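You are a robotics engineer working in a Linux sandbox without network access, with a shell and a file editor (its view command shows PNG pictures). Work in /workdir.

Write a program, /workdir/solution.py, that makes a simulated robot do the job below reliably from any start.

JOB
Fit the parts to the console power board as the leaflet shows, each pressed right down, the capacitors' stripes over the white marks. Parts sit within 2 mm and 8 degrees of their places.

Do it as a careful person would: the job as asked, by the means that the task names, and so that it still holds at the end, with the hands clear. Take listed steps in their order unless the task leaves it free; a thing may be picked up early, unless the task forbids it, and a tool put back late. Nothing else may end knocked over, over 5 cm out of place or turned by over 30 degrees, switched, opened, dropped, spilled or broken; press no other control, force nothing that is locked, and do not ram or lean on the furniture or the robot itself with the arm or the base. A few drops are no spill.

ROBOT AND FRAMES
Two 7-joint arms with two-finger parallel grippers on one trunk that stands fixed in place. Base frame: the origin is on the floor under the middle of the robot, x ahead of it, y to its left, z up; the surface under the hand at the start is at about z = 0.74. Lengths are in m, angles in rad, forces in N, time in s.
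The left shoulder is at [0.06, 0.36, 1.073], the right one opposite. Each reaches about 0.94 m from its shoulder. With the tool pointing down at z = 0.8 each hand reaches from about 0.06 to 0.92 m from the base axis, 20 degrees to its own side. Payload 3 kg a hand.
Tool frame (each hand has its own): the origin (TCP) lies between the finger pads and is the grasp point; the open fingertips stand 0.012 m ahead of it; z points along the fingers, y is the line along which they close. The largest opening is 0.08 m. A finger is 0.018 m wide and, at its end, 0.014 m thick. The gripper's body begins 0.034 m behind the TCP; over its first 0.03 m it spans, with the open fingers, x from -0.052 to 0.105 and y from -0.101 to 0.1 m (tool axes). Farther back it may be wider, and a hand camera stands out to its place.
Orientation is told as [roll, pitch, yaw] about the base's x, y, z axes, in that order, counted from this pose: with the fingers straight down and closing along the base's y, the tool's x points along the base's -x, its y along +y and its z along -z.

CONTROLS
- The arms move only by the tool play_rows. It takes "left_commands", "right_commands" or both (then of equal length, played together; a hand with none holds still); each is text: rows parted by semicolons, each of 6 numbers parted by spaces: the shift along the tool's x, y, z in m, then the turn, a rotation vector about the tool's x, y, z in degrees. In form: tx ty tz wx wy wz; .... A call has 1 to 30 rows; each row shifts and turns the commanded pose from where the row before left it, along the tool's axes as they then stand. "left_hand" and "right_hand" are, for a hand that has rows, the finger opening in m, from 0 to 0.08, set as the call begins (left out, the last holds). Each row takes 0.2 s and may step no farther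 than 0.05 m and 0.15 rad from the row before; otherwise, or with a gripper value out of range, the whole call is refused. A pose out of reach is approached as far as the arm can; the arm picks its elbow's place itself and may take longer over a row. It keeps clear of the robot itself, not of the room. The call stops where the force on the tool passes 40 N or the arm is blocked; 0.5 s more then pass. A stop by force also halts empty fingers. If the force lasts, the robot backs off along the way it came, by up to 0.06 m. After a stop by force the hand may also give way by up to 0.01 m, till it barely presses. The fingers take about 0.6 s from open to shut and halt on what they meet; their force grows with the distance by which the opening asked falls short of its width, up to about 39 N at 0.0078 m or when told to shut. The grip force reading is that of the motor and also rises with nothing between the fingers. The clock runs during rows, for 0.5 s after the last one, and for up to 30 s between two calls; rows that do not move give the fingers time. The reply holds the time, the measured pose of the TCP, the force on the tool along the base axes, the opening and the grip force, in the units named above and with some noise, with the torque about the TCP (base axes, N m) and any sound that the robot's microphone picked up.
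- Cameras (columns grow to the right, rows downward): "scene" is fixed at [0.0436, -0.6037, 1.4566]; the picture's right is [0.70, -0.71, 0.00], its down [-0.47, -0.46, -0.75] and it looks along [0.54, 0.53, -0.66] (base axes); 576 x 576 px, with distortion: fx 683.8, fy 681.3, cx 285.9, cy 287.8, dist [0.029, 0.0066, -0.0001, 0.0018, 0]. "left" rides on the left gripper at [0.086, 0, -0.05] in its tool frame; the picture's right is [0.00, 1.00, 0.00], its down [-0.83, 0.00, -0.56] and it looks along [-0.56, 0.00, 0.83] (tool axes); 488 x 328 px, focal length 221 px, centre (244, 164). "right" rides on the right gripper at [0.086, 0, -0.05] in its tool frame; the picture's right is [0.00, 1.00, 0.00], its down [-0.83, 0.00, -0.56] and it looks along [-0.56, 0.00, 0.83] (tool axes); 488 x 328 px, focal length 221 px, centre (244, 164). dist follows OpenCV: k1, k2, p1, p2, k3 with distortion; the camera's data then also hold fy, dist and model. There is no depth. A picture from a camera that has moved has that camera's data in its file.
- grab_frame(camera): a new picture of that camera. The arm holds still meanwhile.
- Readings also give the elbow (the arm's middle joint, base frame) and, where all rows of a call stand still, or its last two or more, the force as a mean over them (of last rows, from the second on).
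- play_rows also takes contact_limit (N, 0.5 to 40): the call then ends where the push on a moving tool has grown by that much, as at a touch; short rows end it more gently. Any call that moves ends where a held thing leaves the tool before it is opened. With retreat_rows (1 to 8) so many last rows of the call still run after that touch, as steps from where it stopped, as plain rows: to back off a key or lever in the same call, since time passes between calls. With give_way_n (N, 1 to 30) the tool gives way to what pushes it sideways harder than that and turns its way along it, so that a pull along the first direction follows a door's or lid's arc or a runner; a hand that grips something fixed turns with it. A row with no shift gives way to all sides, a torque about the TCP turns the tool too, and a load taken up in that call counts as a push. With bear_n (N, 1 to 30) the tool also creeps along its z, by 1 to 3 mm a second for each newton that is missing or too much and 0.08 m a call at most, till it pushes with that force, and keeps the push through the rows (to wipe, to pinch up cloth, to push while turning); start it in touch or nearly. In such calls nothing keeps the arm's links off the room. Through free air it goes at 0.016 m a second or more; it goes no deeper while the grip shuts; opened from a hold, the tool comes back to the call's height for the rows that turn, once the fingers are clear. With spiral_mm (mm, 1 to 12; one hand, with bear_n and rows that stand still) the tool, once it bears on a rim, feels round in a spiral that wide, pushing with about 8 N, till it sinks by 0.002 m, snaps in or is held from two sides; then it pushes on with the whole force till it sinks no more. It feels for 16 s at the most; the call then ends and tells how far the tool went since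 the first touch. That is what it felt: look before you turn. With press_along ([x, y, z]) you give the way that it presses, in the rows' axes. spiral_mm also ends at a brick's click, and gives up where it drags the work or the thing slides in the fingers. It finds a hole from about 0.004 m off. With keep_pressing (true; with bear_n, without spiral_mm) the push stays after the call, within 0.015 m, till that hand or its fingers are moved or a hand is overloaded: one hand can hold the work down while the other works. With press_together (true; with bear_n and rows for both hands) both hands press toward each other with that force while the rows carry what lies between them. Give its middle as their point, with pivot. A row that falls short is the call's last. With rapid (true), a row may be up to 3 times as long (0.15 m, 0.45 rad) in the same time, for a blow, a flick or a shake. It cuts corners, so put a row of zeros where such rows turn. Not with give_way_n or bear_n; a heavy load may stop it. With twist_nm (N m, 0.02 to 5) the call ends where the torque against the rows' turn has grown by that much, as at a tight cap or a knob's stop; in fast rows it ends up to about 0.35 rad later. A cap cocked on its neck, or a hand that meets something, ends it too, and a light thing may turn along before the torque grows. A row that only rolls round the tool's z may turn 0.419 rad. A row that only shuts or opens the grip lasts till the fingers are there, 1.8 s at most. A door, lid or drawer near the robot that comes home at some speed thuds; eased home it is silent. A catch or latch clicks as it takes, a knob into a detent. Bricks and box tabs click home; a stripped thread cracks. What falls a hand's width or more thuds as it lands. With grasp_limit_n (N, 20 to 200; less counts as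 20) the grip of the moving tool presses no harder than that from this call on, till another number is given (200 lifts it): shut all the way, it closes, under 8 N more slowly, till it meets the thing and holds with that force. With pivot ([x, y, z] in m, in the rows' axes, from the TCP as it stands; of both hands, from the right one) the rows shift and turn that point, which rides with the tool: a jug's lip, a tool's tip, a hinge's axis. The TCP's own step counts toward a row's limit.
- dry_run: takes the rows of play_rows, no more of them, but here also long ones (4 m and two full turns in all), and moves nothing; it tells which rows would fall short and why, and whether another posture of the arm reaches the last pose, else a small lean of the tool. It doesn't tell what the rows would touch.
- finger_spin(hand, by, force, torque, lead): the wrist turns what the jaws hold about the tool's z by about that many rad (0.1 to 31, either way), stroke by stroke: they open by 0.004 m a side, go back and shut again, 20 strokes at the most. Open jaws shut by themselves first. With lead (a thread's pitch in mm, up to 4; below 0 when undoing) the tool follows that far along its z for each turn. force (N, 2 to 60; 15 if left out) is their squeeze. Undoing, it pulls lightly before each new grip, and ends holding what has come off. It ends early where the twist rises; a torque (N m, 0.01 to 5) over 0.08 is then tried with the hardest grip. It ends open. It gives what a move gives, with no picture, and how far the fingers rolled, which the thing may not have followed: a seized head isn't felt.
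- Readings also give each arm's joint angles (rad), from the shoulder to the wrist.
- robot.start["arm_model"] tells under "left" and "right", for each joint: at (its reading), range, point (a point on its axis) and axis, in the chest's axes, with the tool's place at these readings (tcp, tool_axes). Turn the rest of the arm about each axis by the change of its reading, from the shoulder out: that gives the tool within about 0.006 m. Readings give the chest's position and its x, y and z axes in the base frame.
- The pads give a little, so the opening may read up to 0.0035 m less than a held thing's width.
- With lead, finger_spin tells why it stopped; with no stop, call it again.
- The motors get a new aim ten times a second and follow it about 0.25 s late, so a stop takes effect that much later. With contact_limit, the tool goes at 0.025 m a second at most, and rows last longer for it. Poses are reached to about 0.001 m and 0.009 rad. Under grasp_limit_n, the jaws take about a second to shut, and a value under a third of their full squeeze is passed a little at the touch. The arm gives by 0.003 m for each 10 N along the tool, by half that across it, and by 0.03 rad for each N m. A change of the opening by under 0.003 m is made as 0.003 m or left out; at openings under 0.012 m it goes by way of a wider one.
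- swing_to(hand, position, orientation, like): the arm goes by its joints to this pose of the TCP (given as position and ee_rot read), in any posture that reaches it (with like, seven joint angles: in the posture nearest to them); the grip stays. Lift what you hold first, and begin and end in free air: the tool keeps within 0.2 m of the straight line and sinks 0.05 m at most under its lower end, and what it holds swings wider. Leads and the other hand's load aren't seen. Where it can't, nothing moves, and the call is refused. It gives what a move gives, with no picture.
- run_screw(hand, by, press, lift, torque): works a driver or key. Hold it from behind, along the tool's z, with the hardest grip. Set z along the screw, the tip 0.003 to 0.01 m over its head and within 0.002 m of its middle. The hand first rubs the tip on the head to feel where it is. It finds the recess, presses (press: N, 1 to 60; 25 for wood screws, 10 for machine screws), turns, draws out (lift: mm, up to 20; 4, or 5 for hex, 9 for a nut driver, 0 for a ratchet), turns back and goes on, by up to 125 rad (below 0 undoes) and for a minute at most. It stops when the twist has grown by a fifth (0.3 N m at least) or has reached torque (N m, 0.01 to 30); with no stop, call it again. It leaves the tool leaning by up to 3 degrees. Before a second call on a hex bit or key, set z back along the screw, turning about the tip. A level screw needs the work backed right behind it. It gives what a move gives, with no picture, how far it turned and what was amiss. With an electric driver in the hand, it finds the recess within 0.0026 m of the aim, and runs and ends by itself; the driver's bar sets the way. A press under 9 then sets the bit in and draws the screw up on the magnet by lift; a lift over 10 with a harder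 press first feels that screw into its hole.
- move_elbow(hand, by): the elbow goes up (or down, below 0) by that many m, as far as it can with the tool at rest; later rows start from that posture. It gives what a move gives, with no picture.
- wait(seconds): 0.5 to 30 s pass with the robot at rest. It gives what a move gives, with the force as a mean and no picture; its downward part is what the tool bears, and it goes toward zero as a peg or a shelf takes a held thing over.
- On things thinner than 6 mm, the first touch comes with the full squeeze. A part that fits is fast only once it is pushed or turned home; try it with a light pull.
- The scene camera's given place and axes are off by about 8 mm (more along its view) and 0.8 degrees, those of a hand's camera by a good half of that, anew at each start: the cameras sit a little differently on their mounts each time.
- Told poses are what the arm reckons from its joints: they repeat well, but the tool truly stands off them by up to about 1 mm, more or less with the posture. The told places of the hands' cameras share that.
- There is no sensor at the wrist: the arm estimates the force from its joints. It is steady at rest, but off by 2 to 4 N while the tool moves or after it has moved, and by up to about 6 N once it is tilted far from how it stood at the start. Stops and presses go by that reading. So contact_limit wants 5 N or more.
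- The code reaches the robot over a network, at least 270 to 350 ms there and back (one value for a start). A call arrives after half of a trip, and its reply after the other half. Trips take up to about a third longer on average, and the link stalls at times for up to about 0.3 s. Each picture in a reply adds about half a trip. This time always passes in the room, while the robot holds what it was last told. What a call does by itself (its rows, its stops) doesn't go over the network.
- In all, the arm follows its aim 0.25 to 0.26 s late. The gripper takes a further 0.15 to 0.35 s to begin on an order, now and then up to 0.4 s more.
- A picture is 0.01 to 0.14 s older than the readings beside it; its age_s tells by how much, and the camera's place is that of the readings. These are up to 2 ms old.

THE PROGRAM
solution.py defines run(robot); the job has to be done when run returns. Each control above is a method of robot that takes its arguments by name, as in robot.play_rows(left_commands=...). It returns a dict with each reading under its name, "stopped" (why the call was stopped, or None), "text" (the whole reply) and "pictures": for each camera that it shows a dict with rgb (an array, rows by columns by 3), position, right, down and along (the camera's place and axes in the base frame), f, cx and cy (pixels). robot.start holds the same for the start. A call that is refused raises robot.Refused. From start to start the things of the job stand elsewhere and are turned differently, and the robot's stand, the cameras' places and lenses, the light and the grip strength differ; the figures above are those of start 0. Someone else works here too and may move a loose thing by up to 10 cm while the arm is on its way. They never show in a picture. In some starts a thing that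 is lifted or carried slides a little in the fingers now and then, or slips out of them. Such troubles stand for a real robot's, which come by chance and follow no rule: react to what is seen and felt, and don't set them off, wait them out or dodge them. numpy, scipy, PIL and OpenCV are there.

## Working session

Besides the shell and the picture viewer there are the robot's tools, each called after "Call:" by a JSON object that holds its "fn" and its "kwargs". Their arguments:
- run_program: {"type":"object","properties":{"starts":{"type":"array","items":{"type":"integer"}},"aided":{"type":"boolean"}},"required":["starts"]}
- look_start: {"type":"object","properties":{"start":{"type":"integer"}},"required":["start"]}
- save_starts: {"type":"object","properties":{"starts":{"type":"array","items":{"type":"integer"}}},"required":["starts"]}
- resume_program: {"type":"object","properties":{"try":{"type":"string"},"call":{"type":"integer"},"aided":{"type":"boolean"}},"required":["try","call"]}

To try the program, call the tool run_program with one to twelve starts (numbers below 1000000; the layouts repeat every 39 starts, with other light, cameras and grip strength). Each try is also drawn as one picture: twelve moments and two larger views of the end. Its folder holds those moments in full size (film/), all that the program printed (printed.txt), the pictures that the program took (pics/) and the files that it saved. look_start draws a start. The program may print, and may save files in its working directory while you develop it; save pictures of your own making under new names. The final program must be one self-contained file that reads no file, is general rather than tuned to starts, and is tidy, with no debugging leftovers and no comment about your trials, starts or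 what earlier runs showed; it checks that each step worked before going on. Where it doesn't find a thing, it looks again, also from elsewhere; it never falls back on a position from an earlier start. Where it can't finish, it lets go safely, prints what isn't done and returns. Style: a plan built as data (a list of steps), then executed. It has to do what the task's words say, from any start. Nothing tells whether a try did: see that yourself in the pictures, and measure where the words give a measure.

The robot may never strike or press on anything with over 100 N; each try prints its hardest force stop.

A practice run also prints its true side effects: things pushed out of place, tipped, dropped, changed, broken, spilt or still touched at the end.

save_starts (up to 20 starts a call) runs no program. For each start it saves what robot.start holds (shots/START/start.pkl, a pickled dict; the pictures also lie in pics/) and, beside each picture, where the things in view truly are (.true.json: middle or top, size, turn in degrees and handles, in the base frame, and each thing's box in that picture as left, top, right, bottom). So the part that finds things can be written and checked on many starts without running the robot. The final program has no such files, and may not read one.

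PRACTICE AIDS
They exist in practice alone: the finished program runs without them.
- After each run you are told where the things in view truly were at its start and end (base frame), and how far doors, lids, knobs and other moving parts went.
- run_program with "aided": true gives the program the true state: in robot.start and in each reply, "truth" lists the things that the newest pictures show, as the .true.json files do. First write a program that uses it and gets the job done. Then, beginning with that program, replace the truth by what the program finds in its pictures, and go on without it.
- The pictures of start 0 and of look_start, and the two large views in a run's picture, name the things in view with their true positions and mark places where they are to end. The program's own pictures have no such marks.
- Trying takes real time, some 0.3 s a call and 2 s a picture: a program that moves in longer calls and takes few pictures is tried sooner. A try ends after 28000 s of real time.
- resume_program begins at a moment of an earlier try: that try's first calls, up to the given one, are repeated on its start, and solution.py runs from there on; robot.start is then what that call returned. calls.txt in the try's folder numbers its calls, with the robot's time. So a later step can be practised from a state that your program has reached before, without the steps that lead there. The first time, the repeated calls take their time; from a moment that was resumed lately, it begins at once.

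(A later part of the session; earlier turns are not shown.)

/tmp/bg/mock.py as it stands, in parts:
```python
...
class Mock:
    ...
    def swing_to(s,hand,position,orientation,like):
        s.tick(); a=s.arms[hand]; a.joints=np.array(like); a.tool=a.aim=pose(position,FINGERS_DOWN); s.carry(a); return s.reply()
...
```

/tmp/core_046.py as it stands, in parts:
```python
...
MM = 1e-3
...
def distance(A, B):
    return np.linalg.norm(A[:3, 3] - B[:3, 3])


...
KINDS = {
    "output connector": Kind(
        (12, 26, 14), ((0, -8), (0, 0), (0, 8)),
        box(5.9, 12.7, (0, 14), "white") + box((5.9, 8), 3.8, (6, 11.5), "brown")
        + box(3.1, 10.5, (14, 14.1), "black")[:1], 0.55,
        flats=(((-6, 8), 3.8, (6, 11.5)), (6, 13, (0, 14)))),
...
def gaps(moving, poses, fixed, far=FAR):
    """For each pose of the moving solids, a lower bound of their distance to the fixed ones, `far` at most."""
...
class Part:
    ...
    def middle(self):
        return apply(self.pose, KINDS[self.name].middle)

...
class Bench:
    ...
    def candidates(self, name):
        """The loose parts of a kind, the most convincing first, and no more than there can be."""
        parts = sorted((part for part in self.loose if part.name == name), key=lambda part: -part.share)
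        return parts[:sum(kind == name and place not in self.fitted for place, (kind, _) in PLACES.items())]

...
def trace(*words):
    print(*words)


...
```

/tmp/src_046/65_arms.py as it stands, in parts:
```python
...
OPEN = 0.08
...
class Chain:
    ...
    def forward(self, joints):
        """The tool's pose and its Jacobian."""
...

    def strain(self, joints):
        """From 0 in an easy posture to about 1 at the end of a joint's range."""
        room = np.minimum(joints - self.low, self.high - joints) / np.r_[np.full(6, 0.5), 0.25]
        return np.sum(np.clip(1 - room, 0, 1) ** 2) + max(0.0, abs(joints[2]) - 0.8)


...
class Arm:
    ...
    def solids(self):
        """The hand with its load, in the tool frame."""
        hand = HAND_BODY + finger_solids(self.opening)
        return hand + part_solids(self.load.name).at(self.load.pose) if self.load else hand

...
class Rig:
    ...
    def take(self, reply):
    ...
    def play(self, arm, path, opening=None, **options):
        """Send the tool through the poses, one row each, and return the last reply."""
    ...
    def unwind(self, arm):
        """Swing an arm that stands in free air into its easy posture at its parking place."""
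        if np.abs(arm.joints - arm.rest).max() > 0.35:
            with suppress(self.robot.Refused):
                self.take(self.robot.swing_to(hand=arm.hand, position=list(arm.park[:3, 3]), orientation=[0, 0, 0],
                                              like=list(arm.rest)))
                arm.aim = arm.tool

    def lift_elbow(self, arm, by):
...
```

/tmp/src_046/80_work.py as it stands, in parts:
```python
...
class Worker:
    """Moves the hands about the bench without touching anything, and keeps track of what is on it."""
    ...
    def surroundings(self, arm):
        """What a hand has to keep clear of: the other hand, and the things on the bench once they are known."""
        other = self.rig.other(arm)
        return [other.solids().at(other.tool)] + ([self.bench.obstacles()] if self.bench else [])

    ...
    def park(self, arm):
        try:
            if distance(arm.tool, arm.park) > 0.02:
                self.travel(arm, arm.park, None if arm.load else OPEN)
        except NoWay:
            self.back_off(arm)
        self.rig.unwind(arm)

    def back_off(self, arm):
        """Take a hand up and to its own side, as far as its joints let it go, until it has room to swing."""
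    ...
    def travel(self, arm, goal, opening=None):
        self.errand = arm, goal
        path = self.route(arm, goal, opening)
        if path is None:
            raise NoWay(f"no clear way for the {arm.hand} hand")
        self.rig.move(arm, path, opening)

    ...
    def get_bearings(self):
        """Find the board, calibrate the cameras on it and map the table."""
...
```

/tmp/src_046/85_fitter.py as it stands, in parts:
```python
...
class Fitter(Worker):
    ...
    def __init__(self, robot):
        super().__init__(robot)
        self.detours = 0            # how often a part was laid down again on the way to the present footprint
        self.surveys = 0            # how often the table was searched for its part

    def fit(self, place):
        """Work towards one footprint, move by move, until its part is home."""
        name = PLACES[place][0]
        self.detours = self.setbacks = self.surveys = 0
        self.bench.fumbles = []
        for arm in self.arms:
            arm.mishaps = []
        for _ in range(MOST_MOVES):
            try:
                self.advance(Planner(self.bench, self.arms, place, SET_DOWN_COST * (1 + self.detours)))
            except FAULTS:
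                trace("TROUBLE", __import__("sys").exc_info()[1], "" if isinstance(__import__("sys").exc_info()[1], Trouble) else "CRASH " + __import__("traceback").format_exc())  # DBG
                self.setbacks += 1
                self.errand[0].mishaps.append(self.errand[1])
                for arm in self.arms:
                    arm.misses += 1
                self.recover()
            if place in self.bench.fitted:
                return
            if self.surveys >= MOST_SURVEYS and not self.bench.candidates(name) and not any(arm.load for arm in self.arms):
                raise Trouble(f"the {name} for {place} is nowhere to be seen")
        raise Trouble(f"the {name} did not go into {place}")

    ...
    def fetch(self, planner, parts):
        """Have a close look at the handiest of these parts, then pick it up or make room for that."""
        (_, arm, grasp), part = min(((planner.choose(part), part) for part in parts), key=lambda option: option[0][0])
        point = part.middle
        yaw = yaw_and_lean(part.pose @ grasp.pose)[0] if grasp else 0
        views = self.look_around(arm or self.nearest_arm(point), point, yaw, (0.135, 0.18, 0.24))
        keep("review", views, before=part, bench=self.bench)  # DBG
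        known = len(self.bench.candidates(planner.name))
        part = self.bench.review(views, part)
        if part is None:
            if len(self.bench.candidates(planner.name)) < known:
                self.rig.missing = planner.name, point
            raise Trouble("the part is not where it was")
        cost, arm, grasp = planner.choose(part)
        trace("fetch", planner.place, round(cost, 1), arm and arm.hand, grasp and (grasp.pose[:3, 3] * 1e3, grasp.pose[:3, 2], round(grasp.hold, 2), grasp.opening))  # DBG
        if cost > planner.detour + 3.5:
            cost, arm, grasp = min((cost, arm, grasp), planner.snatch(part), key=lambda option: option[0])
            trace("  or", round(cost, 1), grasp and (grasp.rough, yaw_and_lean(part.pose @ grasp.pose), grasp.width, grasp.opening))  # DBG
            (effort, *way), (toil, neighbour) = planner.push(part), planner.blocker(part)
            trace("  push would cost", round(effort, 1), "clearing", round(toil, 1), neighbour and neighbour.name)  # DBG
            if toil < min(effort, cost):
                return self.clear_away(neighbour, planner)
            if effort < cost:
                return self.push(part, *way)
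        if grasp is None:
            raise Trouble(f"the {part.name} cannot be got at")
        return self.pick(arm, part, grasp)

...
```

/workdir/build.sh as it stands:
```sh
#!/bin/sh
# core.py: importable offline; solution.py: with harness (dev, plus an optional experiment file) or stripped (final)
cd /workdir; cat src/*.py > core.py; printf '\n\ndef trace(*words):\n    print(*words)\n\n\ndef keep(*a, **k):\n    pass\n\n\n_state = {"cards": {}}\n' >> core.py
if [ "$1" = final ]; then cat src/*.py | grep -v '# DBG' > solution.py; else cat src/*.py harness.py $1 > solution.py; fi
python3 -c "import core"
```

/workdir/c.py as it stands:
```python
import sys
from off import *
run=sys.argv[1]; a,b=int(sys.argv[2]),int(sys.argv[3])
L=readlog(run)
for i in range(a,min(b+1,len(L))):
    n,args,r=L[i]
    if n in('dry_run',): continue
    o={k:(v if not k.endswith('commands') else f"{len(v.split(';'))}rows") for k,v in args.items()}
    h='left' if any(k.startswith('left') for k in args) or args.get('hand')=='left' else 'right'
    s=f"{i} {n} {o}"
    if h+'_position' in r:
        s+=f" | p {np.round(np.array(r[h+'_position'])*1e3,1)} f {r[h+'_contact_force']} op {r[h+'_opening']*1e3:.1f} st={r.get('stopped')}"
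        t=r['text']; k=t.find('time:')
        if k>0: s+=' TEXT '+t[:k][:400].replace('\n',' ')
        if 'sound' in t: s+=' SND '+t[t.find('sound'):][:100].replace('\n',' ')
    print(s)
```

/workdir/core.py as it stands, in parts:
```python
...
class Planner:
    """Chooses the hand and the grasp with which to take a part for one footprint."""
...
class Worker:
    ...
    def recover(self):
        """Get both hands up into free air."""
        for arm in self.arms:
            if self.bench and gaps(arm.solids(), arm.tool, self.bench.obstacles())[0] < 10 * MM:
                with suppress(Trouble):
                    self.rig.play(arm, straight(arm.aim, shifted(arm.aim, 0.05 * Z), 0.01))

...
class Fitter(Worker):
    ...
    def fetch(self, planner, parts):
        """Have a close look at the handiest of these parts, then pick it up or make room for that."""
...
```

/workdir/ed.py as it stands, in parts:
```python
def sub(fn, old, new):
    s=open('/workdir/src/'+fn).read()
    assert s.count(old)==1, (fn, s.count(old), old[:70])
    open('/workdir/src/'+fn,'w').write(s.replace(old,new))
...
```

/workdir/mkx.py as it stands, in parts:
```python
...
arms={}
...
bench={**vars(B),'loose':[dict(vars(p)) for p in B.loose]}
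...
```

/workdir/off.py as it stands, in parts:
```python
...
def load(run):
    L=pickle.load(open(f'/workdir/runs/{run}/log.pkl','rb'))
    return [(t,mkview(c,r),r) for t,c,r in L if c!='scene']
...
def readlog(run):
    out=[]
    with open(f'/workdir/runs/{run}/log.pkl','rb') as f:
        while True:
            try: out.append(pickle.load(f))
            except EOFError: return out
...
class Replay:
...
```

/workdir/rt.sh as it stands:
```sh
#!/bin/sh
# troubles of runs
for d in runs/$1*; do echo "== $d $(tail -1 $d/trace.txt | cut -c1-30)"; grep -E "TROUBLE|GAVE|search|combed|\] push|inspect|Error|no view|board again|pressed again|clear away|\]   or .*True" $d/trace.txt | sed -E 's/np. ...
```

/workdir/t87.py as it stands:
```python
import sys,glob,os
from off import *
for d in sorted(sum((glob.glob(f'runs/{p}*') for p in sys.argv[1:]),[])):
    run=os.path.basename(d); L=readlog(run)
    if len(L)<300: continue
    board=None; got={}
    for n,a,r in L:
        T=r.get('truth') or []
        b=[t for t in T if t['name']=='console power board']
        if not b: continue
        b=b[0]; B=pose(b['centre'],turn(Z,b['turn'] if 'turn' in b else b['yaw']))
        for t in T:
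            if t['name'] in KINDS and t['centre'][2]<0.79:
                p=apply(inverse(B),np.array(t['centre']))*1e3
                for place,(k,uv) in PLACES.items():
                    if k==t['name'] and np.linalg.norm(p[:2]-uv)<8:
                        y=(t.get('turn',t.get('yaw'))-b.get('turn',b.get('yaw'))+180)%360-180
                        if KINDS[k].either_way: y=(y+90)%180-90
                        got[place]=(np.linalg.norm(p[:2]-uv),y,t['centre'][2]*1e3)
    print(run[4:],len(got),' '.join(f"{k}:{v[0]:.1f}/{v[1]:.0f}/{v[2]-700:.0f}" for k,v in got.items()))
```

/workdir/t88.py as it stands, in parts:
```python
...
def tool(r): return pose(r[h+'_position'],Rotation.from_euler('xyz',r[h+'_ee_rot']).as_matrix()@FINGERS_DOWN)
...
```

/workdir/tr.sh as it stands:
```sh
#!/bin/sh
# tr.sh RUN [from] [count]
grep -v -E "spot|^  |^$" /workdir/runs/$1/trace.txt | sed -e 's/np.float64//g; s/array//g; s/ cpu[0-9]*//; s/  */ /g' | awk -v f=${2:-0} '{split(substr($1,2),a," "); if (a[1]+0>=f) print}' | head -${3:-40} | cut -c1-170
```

```bash
cd /workdir; export OMP_NUM_THREADS=1 OPENBLAS_NUM_THREADS=1; cat > /tmp/e.py <<'E'
from ed import *
sub('65_arms.py','''    def strain(self, joints):
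''','''    def poses(self, joints, goal):
        """The poses through which the tool goes when all joints turn evenly to other angles."""
        count = int(np.abs(goal - joints).sum() / 0.1) + 1
        return [self.forward(between_angles)[0] for between_angles in np.linspace(joints, goal, count + 1)[1:]]

    def strain(self, joints):
'''.replace('between_angles','angles'))
sub('65_arms.py','''        """Swing an arm that stands in free air into its easy posture at its parking place."""
        if np.abs(arm.joints - arm.rest).max() > 0.35:
            with suppress(self.robot.Refused):
                self.take(self.robot.swing_to(hand=arm.hand, position=list(arm.park[:3, 3]), orientation=[0, 0, 0],
                                              like=list(arm.rest)))
                arm.aim = arm.tool
''','''        """Swing an arm that stands in free air into its easy posture at its parking place; False if there is no way."""
        if np.abs(arm.joints - arm.rest).max() > 0.35:
            try:
                self.take(self.robot.swing_to(hand=arm.hand, position=list(arm.park[:3, 3]), orientation=[0, 0, 0],
                                              like=list(arm.rest)))
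            except self.robot.Refused:
                return False
            arm.aim = arm.tool
        return True
''')
sub('80_work.py','''        try:
            if distance(arm.tool, arm.park) > 0.02:
                self.travel(arm, arm.park, None if arm.load else OPEN)
        except NoWay:
            self.back_off(arm)
        self.rig.unwind(arm)
''','''        """Take a hand to its own side and bring its arm into an easy posture."""
        for _ in range(3):
            try:
                if distance(arm.tool, arm.park) > 0.02:
                    self.travel(arm, arm.park, None if arm.load else OPEN)
            except NoWay:
                self.back_off(arm)
            if self.rig.unwind(arm):
                return
            self.unfold_wrist(arm)

    def unfold_wrist(self, arm):
        """If there is room, bend a wrist that has folded the wrong way to the right side, and then turn it back."""
        bent = np.r_[arm.joints[:5], max(arm.joints[5], 0.6), arm.joints[6]]
        path = arm.chain.poses(arm.joints, bent) + arm.chain.poses(bent, np.r_[bent[:4], arm.rest[4:]])
        if all(gaps(arm.solids(), path, group).min() > 20 * MM for group in self.surroundings(arm)):
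            self.rig.play(arm, path)
            trace("  unfolded", arm.tool[:3, 3] * 1e3, arm.joints)  # DBG
''')
sub('85_fitter.py','''        self.surveys = 0            # how often the table was searched for its part
''','''        self.surveys = 0            # how often the table was searched for its part
        self.phantoms = 0           # how many parts in a row a closer look did not bear out
''')
sub('85_fitter.py','self.detours = self.setbacks = self.surveys = 0','self.detours = self.setbacks = self.surveys = self.phantoms = 0')
sub('85_fitter.py','''        if part is None:
            if len(self.bench.candidates(planner.name)) < known:
''','''        self.phantoms = 0 if part else self.phantoms + 1
        if part is None:
            if len(self.bench.candidates(planner.name)) < known and self.phantoms % 3:
''')
E
./e.sh; cat > t96.py <<'E'
import sys
if sys.argv[1]=='old':
    import importlib.util
    spec=importlib.util.spec_from_file_location('core','/tmp/core_046.py'); m=importlib.util.module_from_spec(spec); sys.modules['core']=m; spec.loader.exec_module(m)
from off import *
import glob,os
core.trace=lambda *a:None
cv2.setNumThreads(1)
for run in sys.argv[2:]:
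    W=Worker(Replay(run)); t0=time.process_time()
    W.get_bearings()
    L=W.rig.robot.log; T={}
    for n,a,r in L[:W.rig.robot.i+1]:
        for t in r.get('truth',[]):
            if t['name'] in KINDS: T[t['name'],tuple(np.round(t['centre'],2))]=np.array(t['centre'])
    miss=[(k[0],c.round(3).tolist()) for k,c in T.items() if not any(p.name==k[0] and np.linalg.norm(p.middle-c)<0.012 for p in W.bench.loose)]
    false=[(p.name,p.middle.round(3).tolist(),round(p.share,2)) for p in W.bench.loose if not any(p.name==k[0] and np.linalg.norm(p.middle-c)<0.012 for k,c in T.items())]
    print(sys.argv[1],run,len(T),'cpu',round(time.process_time()-t0),'miss',miss,'false',false,flush=True)
E
R=$(ls runs | grep '^046_'); (timeout 560 python3 t96.py old $R > /tmp/old.txt 2>&1 &) ; timeout 560 python3 t96.py new $R > /tmp/new.txt 2>&1; sleep 5; paste -d'\n' /tmp/old.txt /tmp/new.txt | cut -c1-260
```

```text
old 046_start220 13 cpu 20 miss [] false []
new 046_start220 13 cpu 19 miss [] false []
old 046_start221 13 cpu 19 miss [] false []
new 046_start221 13 cpu 18 miss [] false []
old 046_start222 13 cpu 22 miss [] false []
new 046_start222 13 cpu 21 miss [] false []
old 046_start223 13 cpu 20 miss [('small capacitor', [0.596, 0.257, 0.748]), ('small capacitor', [0.513, -0.183, 0.756])] false []
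new 046_start223 13 cpu 21 miss [('small capacitor', [0.596, 0.257, 0.748]), ('small capacitor', [0.513, -0.183, 0.756])] false [('mains connector', [0.583, 0.241, 0.749], np.float64(0.17))]
old 046_start224 13 cpu 26 miss [] false []
new 046_start224 13 cpu 25 miss [] false []
old 046_start225 13 cpu 23 miss [('large capacitor', [0.441, 0.135, 0.759])] false [('mains connector', [0.434, 0.132, 0.759], np.float64(0.17)), ('bridge rectifier', [0.624, 0.237, 0.75], np.float64(0.07))]
new 046_start225 13 cpu 23 miss [('large capacitor', [0.441, 0.135, 0.759])] false [('mains connector', [0.434, 0.132, 0.759], np.float64(0.17)), ('bridge rectifier', [0.624, 0.237, 0.75], np.float64(0.07))]
old 046_start226 13 cpu 25 miss [] false []
new 046_start226 13 cpu 25 miss [] false []
old 046_start227 13 cpu 19 miss [('bridge rectifier', [0.465, -0.15, 0.763])] false []
new 046_start227 13 cpu 19 miss [('bridge rectifier', [0.465, -0.15, 0.763])] false []
old 046_start228 13 cpu 22 miss [] false []
new 046_start228 13 cpu 22 miss [] false []
old 046_start229 13 cpu 22 miss [] false []
new 046_start229 13 cpu 22 miss [] false []
old 046_start230 13 cpu 22 miss [] false []
new 046_start230 13 cpu 22 miss [] false []
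old 046_start231 13 cpu 21 miss [] false []
new 046_start231 13 cpu 20 miss [] false []
```

```bash
cd /workdir; export OMP_NUM_THREADS=1 OPENBLAS_NUM_THREADS=1; ./tr.sh 046_start229 69 14 | cut -c1-150; cat > xb.py <<'E'
def experiment(fitter, X):
    rig = fitter.rig
    for arm in fitter.arms:
        fitter.recover()
    for arm in sorted(fitter.arms, key=lambda arm: -arm.tool[2, 3]):
        fitter.park(arm)
    arm = rig.arms["right"]
    planner = Planner(fitter.bench, fitter.arms, "C4", 3.0)
    parts = [p for p in fitter.bench.candidates("small capacitor") if p.middle[1] < 0]
    for _ in range(3):
        if not arm.load:
            fitter.fetch(planner, [p for p in fitter.bench.candidates("small capacitor") if p.middle[1] < 0])
    trace("load", arm.load and arm.load.name)
    fitter.park(rig.arms["left"])
    fitter.park(arm)
    for joints, p, e in (([0.23, 0.43, 0.69, 1.84, 2.54, -0.38, 1.45], [499.1, 57.1, 970.1], [-32.31, 16.67, 164.9]),
                         ([-0.1, -0.21, 0.32, 2.39, 2.52, -0.41, 1.49], [498., -362.8, 1051.9], [-20.8, 33.58, 131.04])):
        joints = np.array(joints)
        safe = np.array([-0.1, -0.21, 0.32, 2.39, 2.52, 0.6, 1.49])
        path = arm.chain.poses(arm.joints, safe) + arm.chain.poses(safe, np.r_[safe[:5], -0.41, safe[6]])
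        trace("room", [gaps(arm.solids(), path, g).min() for g in fitter.surroundings(arm)])
        rig.play(arm, path)
        trace("folded", arm.tool[:3, 3], arm.joints)
        rig.play(arm, arm.chain.poses(arm.joints, joints))
        trace("there", arm.tool[:3, 3], arm.joints)
        fitter.park(arm)
        trace("parked", arm.tool[:3, 3], arm.joints, arm.load and arm.load.name)
E
python3 mkx.py 046_start229 78 xb.py && ./build.sh xr.py; python3 c.py 046_start229 69 80 | cut -c1-150
```

```text
[69 87s] board [564.79 10.39 765.86] [ -0.06 0. -89.93] 13 [(([ 2.76, -2.44, 1.64, -2.56, -7.65, 1.66]), ([-0.35, 0.34, 0.21])), (([ 0.39, -1.62, 6.46
[69 87s] tray [ -0.01 -40.69 -18.03 0.71 0.64 0. ] leaflet [ -0.02 121.22 -25.91 0.71 0.64 0. ]
[75 123s] spin 714 626 179 had 0 now 88
[75 123s] ends 714 479 had 0 now 235
[75 123s] review output connector [ 408.1 -252.87 753.85] [ 1. -0. 0.] 316 0.68 False 88
[75 123s] fetch J2 1.3 right (([10.3 , -0. , 4.63]), ([-0.98, 0. , 0.21]), (0.9), (0.04))
[78 132s] hover [-0.37 0.03 0. ] 0.5 273 0.62
[80 136s] settle [ 1.09 -0.53 0.39 0.11 -0. -0.03] [ 0.1 0.23 -0.52 0.11 -0. -0.03]
[81 138s] close in [ 0.07 -0.37 -0.57]
[82 139s] settle [ 0.07 -0.37 -0.57 -0.28 0.28 0.03] [ 0.29 -0.16 0.71 0.13 -0.06 0.08]
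[83 140s] settle [ 0.29 -0.16 0.71 0.13 -0.06 0.08] [-0.57 0.57 -0.54 0.13 -0. 0.08]
[84 142s] grip 25.5 of 26.0
[85 144s] draw out [ 0.3 -0.9 0.4] 0.0 5.0
[86 146s] meet [ 0. -60. 100.]
69 grab_frame {'camera': 'right'}
71 play_rows {'right_commands': '18rows', 'right_hand': 0.08} | p [ 405.2 -243.5  815.5] f [2.7, 0.7, 0.0] op 80.0 st=None
72 grab_frame {'camera': 'right'}
74 play_rows {'right_commands': '14rows', 'right_hand': 0.08} | p [ 399.4 -255.6  814.5] f [1.7, 0.2, 0.1] op 80.0 st=None
75 grab_frame {'camera': 'right'}
77 play_rows {'right_commands': '6rows', 'right_hand': 0.04} | p [ 420.2 -253.9  808.2] f [0.1, 0.2, 0.4] op 40.1 st=None
78 grab_frame {'camera': 'right'}
79 play_rows {'right_commands': '4rows'} | p [ 415.8 -253.5  787.2] f [0.9, 0.8, -0.1] op 40.1 st=None
80 play_rows {'right_commands': '1rows'} | p [ 414.9 -254.1  788.3] f [1.2, 1.5, -0.2] op 40.1 st=None
```

```bash
cd /workdir; export OMP_NUM_THREADS=1 OPENBLAS_NUM_THREADS=1; python3 mkx.py 046_start229 75 xb.py && ./build.sh xr.py
```

```text
(no output)
```

Call:
{"fn": "resume_program", "kwargs": {"try": "046_start229", "call": 75, "aided": true}}

```text
start 229: the program ran to its end; ended at 265 s after 62 calls; force stops 0; side effects: power small1 is still touched; picture: runs/047_start229/film.png
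truly, at the start (base frame, m): mains connector middle [0.425, 0.112, 0.757], turned 27.0 degrees; disc varistor middle [0.465, 0.23, 0.763], turned -90.0 degrees; film capacitor middle [0.619, -0.242, 0.753], turned 24.0 degrees; copper choke middle [0.649, 0.204, 0.758], turned 20.0 degrees; bridge rectifier middle [0.465, -0.15, 0.763], turned 90.0 degrees; large capacitor middle [0.5, 0.2, 0.759], turned -112.0 degrees; large capacitor middle [0.543, -0.291, 0.759], turned -108.0 degrees; transistor heat sink middle [0.603, 0.333, 0.756], turned -138.0 degrees; transformer middle [0.457, -0.082, 0.765], turned -139.0 degrees; small capacitor middle [0.584, 0.231, 0.756], turned 180.0 degrees; small capacitor middle [0.637, -0.134, 0.756], turned 61.0 degrees; small capacitor middle [0.438, 0.185, 0.756], turned 147.0 degrees; output connector middle [0.412, -0.254, 0.755], turned 168.0 degrees; console power board middle [0.565, 0.01, 0.757], turned -90.0 degrees; leaflet middle [0.78, 0.01, 0.873], turned -90.0 degrees; green job tray middle [0.525, 0.01, 0.767], turned -90.0 degrees
truly, at the end (base frame, m): mains connector middle [0.425, 0.112, 0.757], turned 27.0 degrees; disc varistor middle [0.465, 0.23, 0.763], turned -90.0 degrees; film capacitor middle [0.619, -0.242, 0.753], turned 24.0 degrees; copper choke middle [0.649, 0.204, 0.758], turned 20.0 degrees; bridge rectifier middle [0.465, -0.15, 0.763], turned 90.0 degrees; large capacitor middle [0.5, 0.2, 0.759], turned -112.0 degrees; large capacitor middle [0.543, -0.291, 0.759], turned -108.0 degrees; transistor heat sink middle [0.603, 0.333, 0.756], turned -138.0 degrees; transformer middle [0.457, -0.082, 0.765], turned -139.0 degrees; small capacitor middle [0.584, 0.231, 0.756], turned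 180.0 degrees; small capacitor middle [0.493, -0.45, 1.001], turned 102.0 degrees; small capacitor middle [0.438, 0.185, 0.756], turned 147.0 degrees; output connector middle [0.412, -0.254, 0.755], turned 168.0 degrees; white parts box inner wall middle [0.472, -0.699, 0.741], turned to 0.0 degrees (shut 90.0, open 0.0); white parts box wall top middle [0.472, -0.725, 0.741], turned to -0.0 degrees (shut 90.0, open 0.0); white parts box front wall middle [0.472, -0.751, 0.741], turned to -0.0 degrees (shut 90.0, open 0.0)
truly, parts that move: white parts box inner wall turns from 90 (shut) to 0 (open) degrees: 0 at the start, 0 to 0 on the way, 0 at the end; white parts box wall top turns from 90 (shut) to 0 (open) degrees: -0 at the start, -0 to -0 on the way, -0 at the end; white parts box front wall turns from 90 (shut) to 0 (open) degrees: -0 at the start, -0 to -0 on the way, -0 at the end; white parts box left front ear turns from 90 (shut) to 0 (open) degrees: -0 at the start, -0 to -0 on the way, -0 at the end
```

```bash
cd /workdir; ./tr.sh 047_start229 0 80 | grep -v -E "settle|spin|ends|dry:" | cut -c1-200; python3 - <<'E'
from off import *
L=readlog('047_start229')
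for i,(n,a,r) in enumerate(L):
    if n in('swing_to','move_elbow'): print(i,n,a.get('hand'),r.get('refused'))
E
```

```text
[10 142s] review small capacitor [ 639.82 -134.91 755.42] [-0.79 0.61 -0.01] 118 0.27 False 75
[10 142s] fetch C4 3.6 right (([-6.95, 5.4 , 13.13]), ([ 0.77, -0.6 , 0.21]), (0.88), (0.03))
[13 149s] hover [ 0.94 -0.55 -0.02] 1.1 109 0.29
[17 155s] close in [-0.02 0.82 0.42]
[20 160s] grip 14.6 of 16.0
[21 161s] draw out [-0.3 -1.3 -1. ] 0.0 5.1
[22 164s] load small capacitor
[24 168s] room [(0.03), (0.03)]
[27 185s] folded [ 0.5 -0.36 1.05] [-0.29 -0.22 0.47 2.37 2.64 -0.39 1.36]
[28 190s] there [0.5 0.06 0.97] [ 0.2 0.44 0.73 1.85 2.48 -0.39 1.5 ]
[37 200s] backed off [ 497.05 -80.74 1049.79] [ 0.12 0. 0.64 2.16 2.5 -0.39 1.49]
[40 214s] unfolded [ 473.05 16.96 1047.89] [ 0.16 0.01 0.59 2.15 -0.07 0.88 -0.15]
[43 220s] parked [ 0.5 -0.45 1.01] [ 0.03 -0.22 -0.23 2.48 -0.06 0.88 -0.15] small capacitor
[43 220s] room [(0.03), (0.03)]
[46 236s] folded [ 0.5 -0.36 1.05] [-0.22 -0.22 0.42 2.39 2.58 -0.39 1.43]
[47 237s] there [ 0.5 -0.36 1.05] [-0.22 -0.22 0.42 2.39 2.58 -0.39 1.44]
[56 247s] backed off [ 498.45 -504.14 1048.89] [-0.35 -0.14 0.23 2.32 2.56 -0.39 1.45]
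[59 261s] unfolded [ 560.65 -431.04 1046.29] [-0.4 -0.15 0.27 2.32 -0.07 0.87 -0.15]
[62 265s] parked [ 0.5 -0.45 1.01] [ 0.02 -0.22 -0.22 2.48 -0.06 0.88 -0.16] small capacitor
[62 265s] end
4 swing_to right None
38 swing_to right it found no way there; nothing moved
43 swing_to right None
57 swing_to right it found no way there; nothing moved
62 swing_to right None
```

```bash
cd /workdir; export OMP_NUM_THREADS=1 OPENBLAS_NUM_THREADS=1; ./build.sh; for s in 220 221 222 224 225 226 227 228 230 231; do ./rt.sh 046_start$s 110 14; done; python3 t87.py 046 | tail -16 | cut -c1-200
```

```text
== runs/046_start220 [823 1581s cpu176] end
[133] TROUBLE the part slipped out of the right hand 
[133] search round output connector [545.51 -66.88 747.95]
[192] TROUBLE the part slipped out of the right hand 
[192] search round output connector [ 559.81 -187.78 747.95]
[345] TROUBLE the part is not where it was 
[393] TROUBLE the part slipped out of the right hand 
[393] search round bridge rectifier [ 508.61 -199.68 747.95]
[620] or 6.0 (True, ((-14), ([-0., 0., 0.])), (0), (0))
[620] push right [ -6.65 -18.86 0. ] ((-19), ([ 0., -0., 0.])) 0.0 False
== runs/046_start221 [812 1508s cpu201] end
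[311] or 9.5 (True, ((5e-15), ([-0., -0., 0.])), (0), (0))
[467] push right [-17.35 9.94 0. ] ((150), ([ 0., -0., 0.])) 0.0 False
[549] search table small capacitor
[597] or 6.0 (True, ((-4e-16), ([-0., 0., 0.])), (0), (0))
[597] push left [ 1.99 -19.9 0. ] ((5), ([ 0., -0., 0.])) 0.0 False
== runs/046_start222 [813 1560s cpu219] end
[175] clear away large capacitor [ 465.07 -283.72 759.23]
[201] or 12.0 (True, ((-105), ([ 0.51, -0.14, 0. ])), (0), (0))
[201] push right [-20. -0.3 0. ] ((0), ([ 0., -0., 0.])) 0.0 False
[245] TROUBLE the part slipped out of the left hand 
[245] search round film capacitor [363.23 -88.24 748.13]
[457] TROUBLE the pins did not find their holes 
[457] inspect [ 0. -60. 120.] 4
[686] TROUBLE the pins did not find their holes 
[686] inspect [ 0. -60. 120.] 4
== runs/046_start224 [699 1390s cpu184] end
[481] or 6.6 (True, ((15), ([ 0.07, -0.25, 0. ])), (0), (0))
== runs/046_start225 [721 1439s cpu205] end
[107] TROUBLE the part has slid in the fingers 
[107] inspect [ 0. -60. 120.] 4
[413] TROUBLE the part is not where it was 
[472] push left [34.99 -0.66 0. ] ((178), ([ 0., -0., 0.])) 0.08 False
[521] TROUBLE the part has slid in the fingers 
[521] inspect [-185. 40. 120.] 4
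[662] TROUBLE the part slipped out of the left hand 
[662] search round large capacitor [437.87 129.61 748.06]
== runs/046_start226 [758 1509s cpu236] end
[308] or 9.3 (True, ((15), ([-0., 0., 0.])), (0), (0))
[351] TROUBLE the part sits otherwise in the fingers than was planned 
[507] TROUBLE the part slipped out of the left hand 
[507] search round small capacitor [449.32 -22.53 747.86]
== runs/046_start227 [755 1427s cpu173] end
[240] search table bridge rectifier
[553] TROUBLE the pins did not find their holes 
[553] inspect [185. 40. 120.] 5
== runs/046_start228 [661 1280s cpu158] end
[254] TROUBLE the part is not where it was 
== runs/046_start230 [697 1371s cpu163] end
[133] or 9.0 (True, ((-2e-15), ([-0., 0., 0.])), (0), (0))
[133] push left [-9.81 17.43 0. ] ((-60), ([ 0., -0., 0.])) 0.08 False
== runs/046_start231 [644 1260s cpu135] end
start220 13 J2:1.2/0/69 J1:0.7/0/71 C1:0.6/0/72 RV1:1.1/0/73 D1:1.0/0/72 L1:0.4/0/75 T1:0.5/0/77 C5:0.2/0/75 C4:0.4/0/75 C6:1.3/0/75 Q1:3.2/0/79 C2:0.6/0/81 C3:0.9/0/80
start221 13 J2:1.0/0/70 J1:1.0/0/71 C1:1.0/0/72 RV1:1.0/0/72 D1:1.0/0/72 L1:1.0/0/75 T1:0.0/0/77 C5:0.0/0/75 C4:1.0/0/75 C6:0.0/0/75 Q1:2.0/0/79 C2:0.0/0/81 C3:1.0/0/81
start222 13 J2:1.0/0/70 J1:0.9/0/71 C1:0.6/0/72 RV1:1.1/0/73 D1:0.8/0/72 L1:0.8/0/75 T1:0.6/0/77 C5:0.2/0/75 C4:0.9/0/75 C6:0.6/0/75 Q1:1.2/0/79 C2:1.1/0/81 C3:0.7/0/81
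start223 9 J2:1.4/0/70 J1:0.0/0/71 C1:0.0/0/72 RV1:0.0/0/73 D1:0.0/0/72 L1:0.0/0/75 T1:0.0/0/76 C5:1.0/0/75 C4:1.0/0/75
start224 13 J2:1.0/0/69 J1:0.0/0/71 C1:0.0/0/72 RV1:0.0/0/73 D1:0.0/0/72 L1:0.0/0/75 T1:0.0/0/77 C5:0.0/0/75 C4:0.0/0/75 C6:0.0/0/75 Q1:2.0/0/79 C2:0.0/0/81 C3:1.0/0/81
start225 13 J2:1.0/0/69 J1:1.0/0/71 C1:1.0/0/72 RV1:1.0/0/73 D1:1.0/0/72 L1:1.0/0/75 T1:0.0/0/77 C5:0.0/0/75 C4:1.0/0/75 C6:0.0/0/75 Q1:2.0/0/79 C2:1.0/0/81 C3:0.0/0/81
start226 13 J2:1.0/0/69 J1:0.0/0/71 C1:0.0/0/72 RV1:0.0/0/72 D1:0.0/0/72 L1:0.0/0/75 T1:0.0/0/77 C5:0.0/0/75 C4:0.0/0/75 C6:0.0/0/75 Q1:2.0/0/79 C2:0.0/0/81 C3:0.0/0/81
start227 13 J2:1.4/0/70 J1:1.0/0/70 C1:1.0/0/72 RV1:1.0/0/72 D1:0.0/0/72 L1:0.0/0/75 T1:0.0/0/77 C5:1.0/0/75 C4:0.0/0/75 C6:0.0/0/75 Q1:2.0/0/78 C2:1.0/0/81 C3:0.0/0/81
start228 13 J2:1.0/0/70 J1:0.0/0/71 C1:0.0/0/72 RV1:0.0/0/72 D1:0.0/0/72 L1:0.0/0/75 T1:0.0/0/77 C5:0.0/0/75 C4:1.0/0/75 C6:0.0/0/75 Q1:2.0/0/79 C2:0.0/0/81 C3:0.0/0/81
start229 9 J2:1.0/0/69 J1:0.0/0/70 C1:1.0/0/72 RV1:0.0/0/72 D1:0.0/0/72 L1:1.0/0/75 T1:0.0/0/77 C5:0.0/0/75 C4:1.0/0/75
start230 13 J2:1.0/0/70 J1:1.4/0/71 C1:1.0/0/72 RV1:1.0/0/72 D1:0.0/0/72 L1:0.0/0/75 T1:0.0/0/77 C5:0.0/0/75 C4:1.0/0/75 C6:1.0/0/75 Q1:2.0/0/79 C2:1.0/0/81 C3:0.0/0/81
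start231 13 J2:1.0/0/69 J1:1.0/0/71 C1:0.0/0/72 RV1:0.0/0/72 D1:1.0/0/72 L1:0.0/0/75 T1:0.0/0/77 C5:0.0/0/75 C4:0.0/0/75 C6:0.0/0/75 Q1:3.0/0/79 C2:1.0/0/81 C3:1.0/0/81
```

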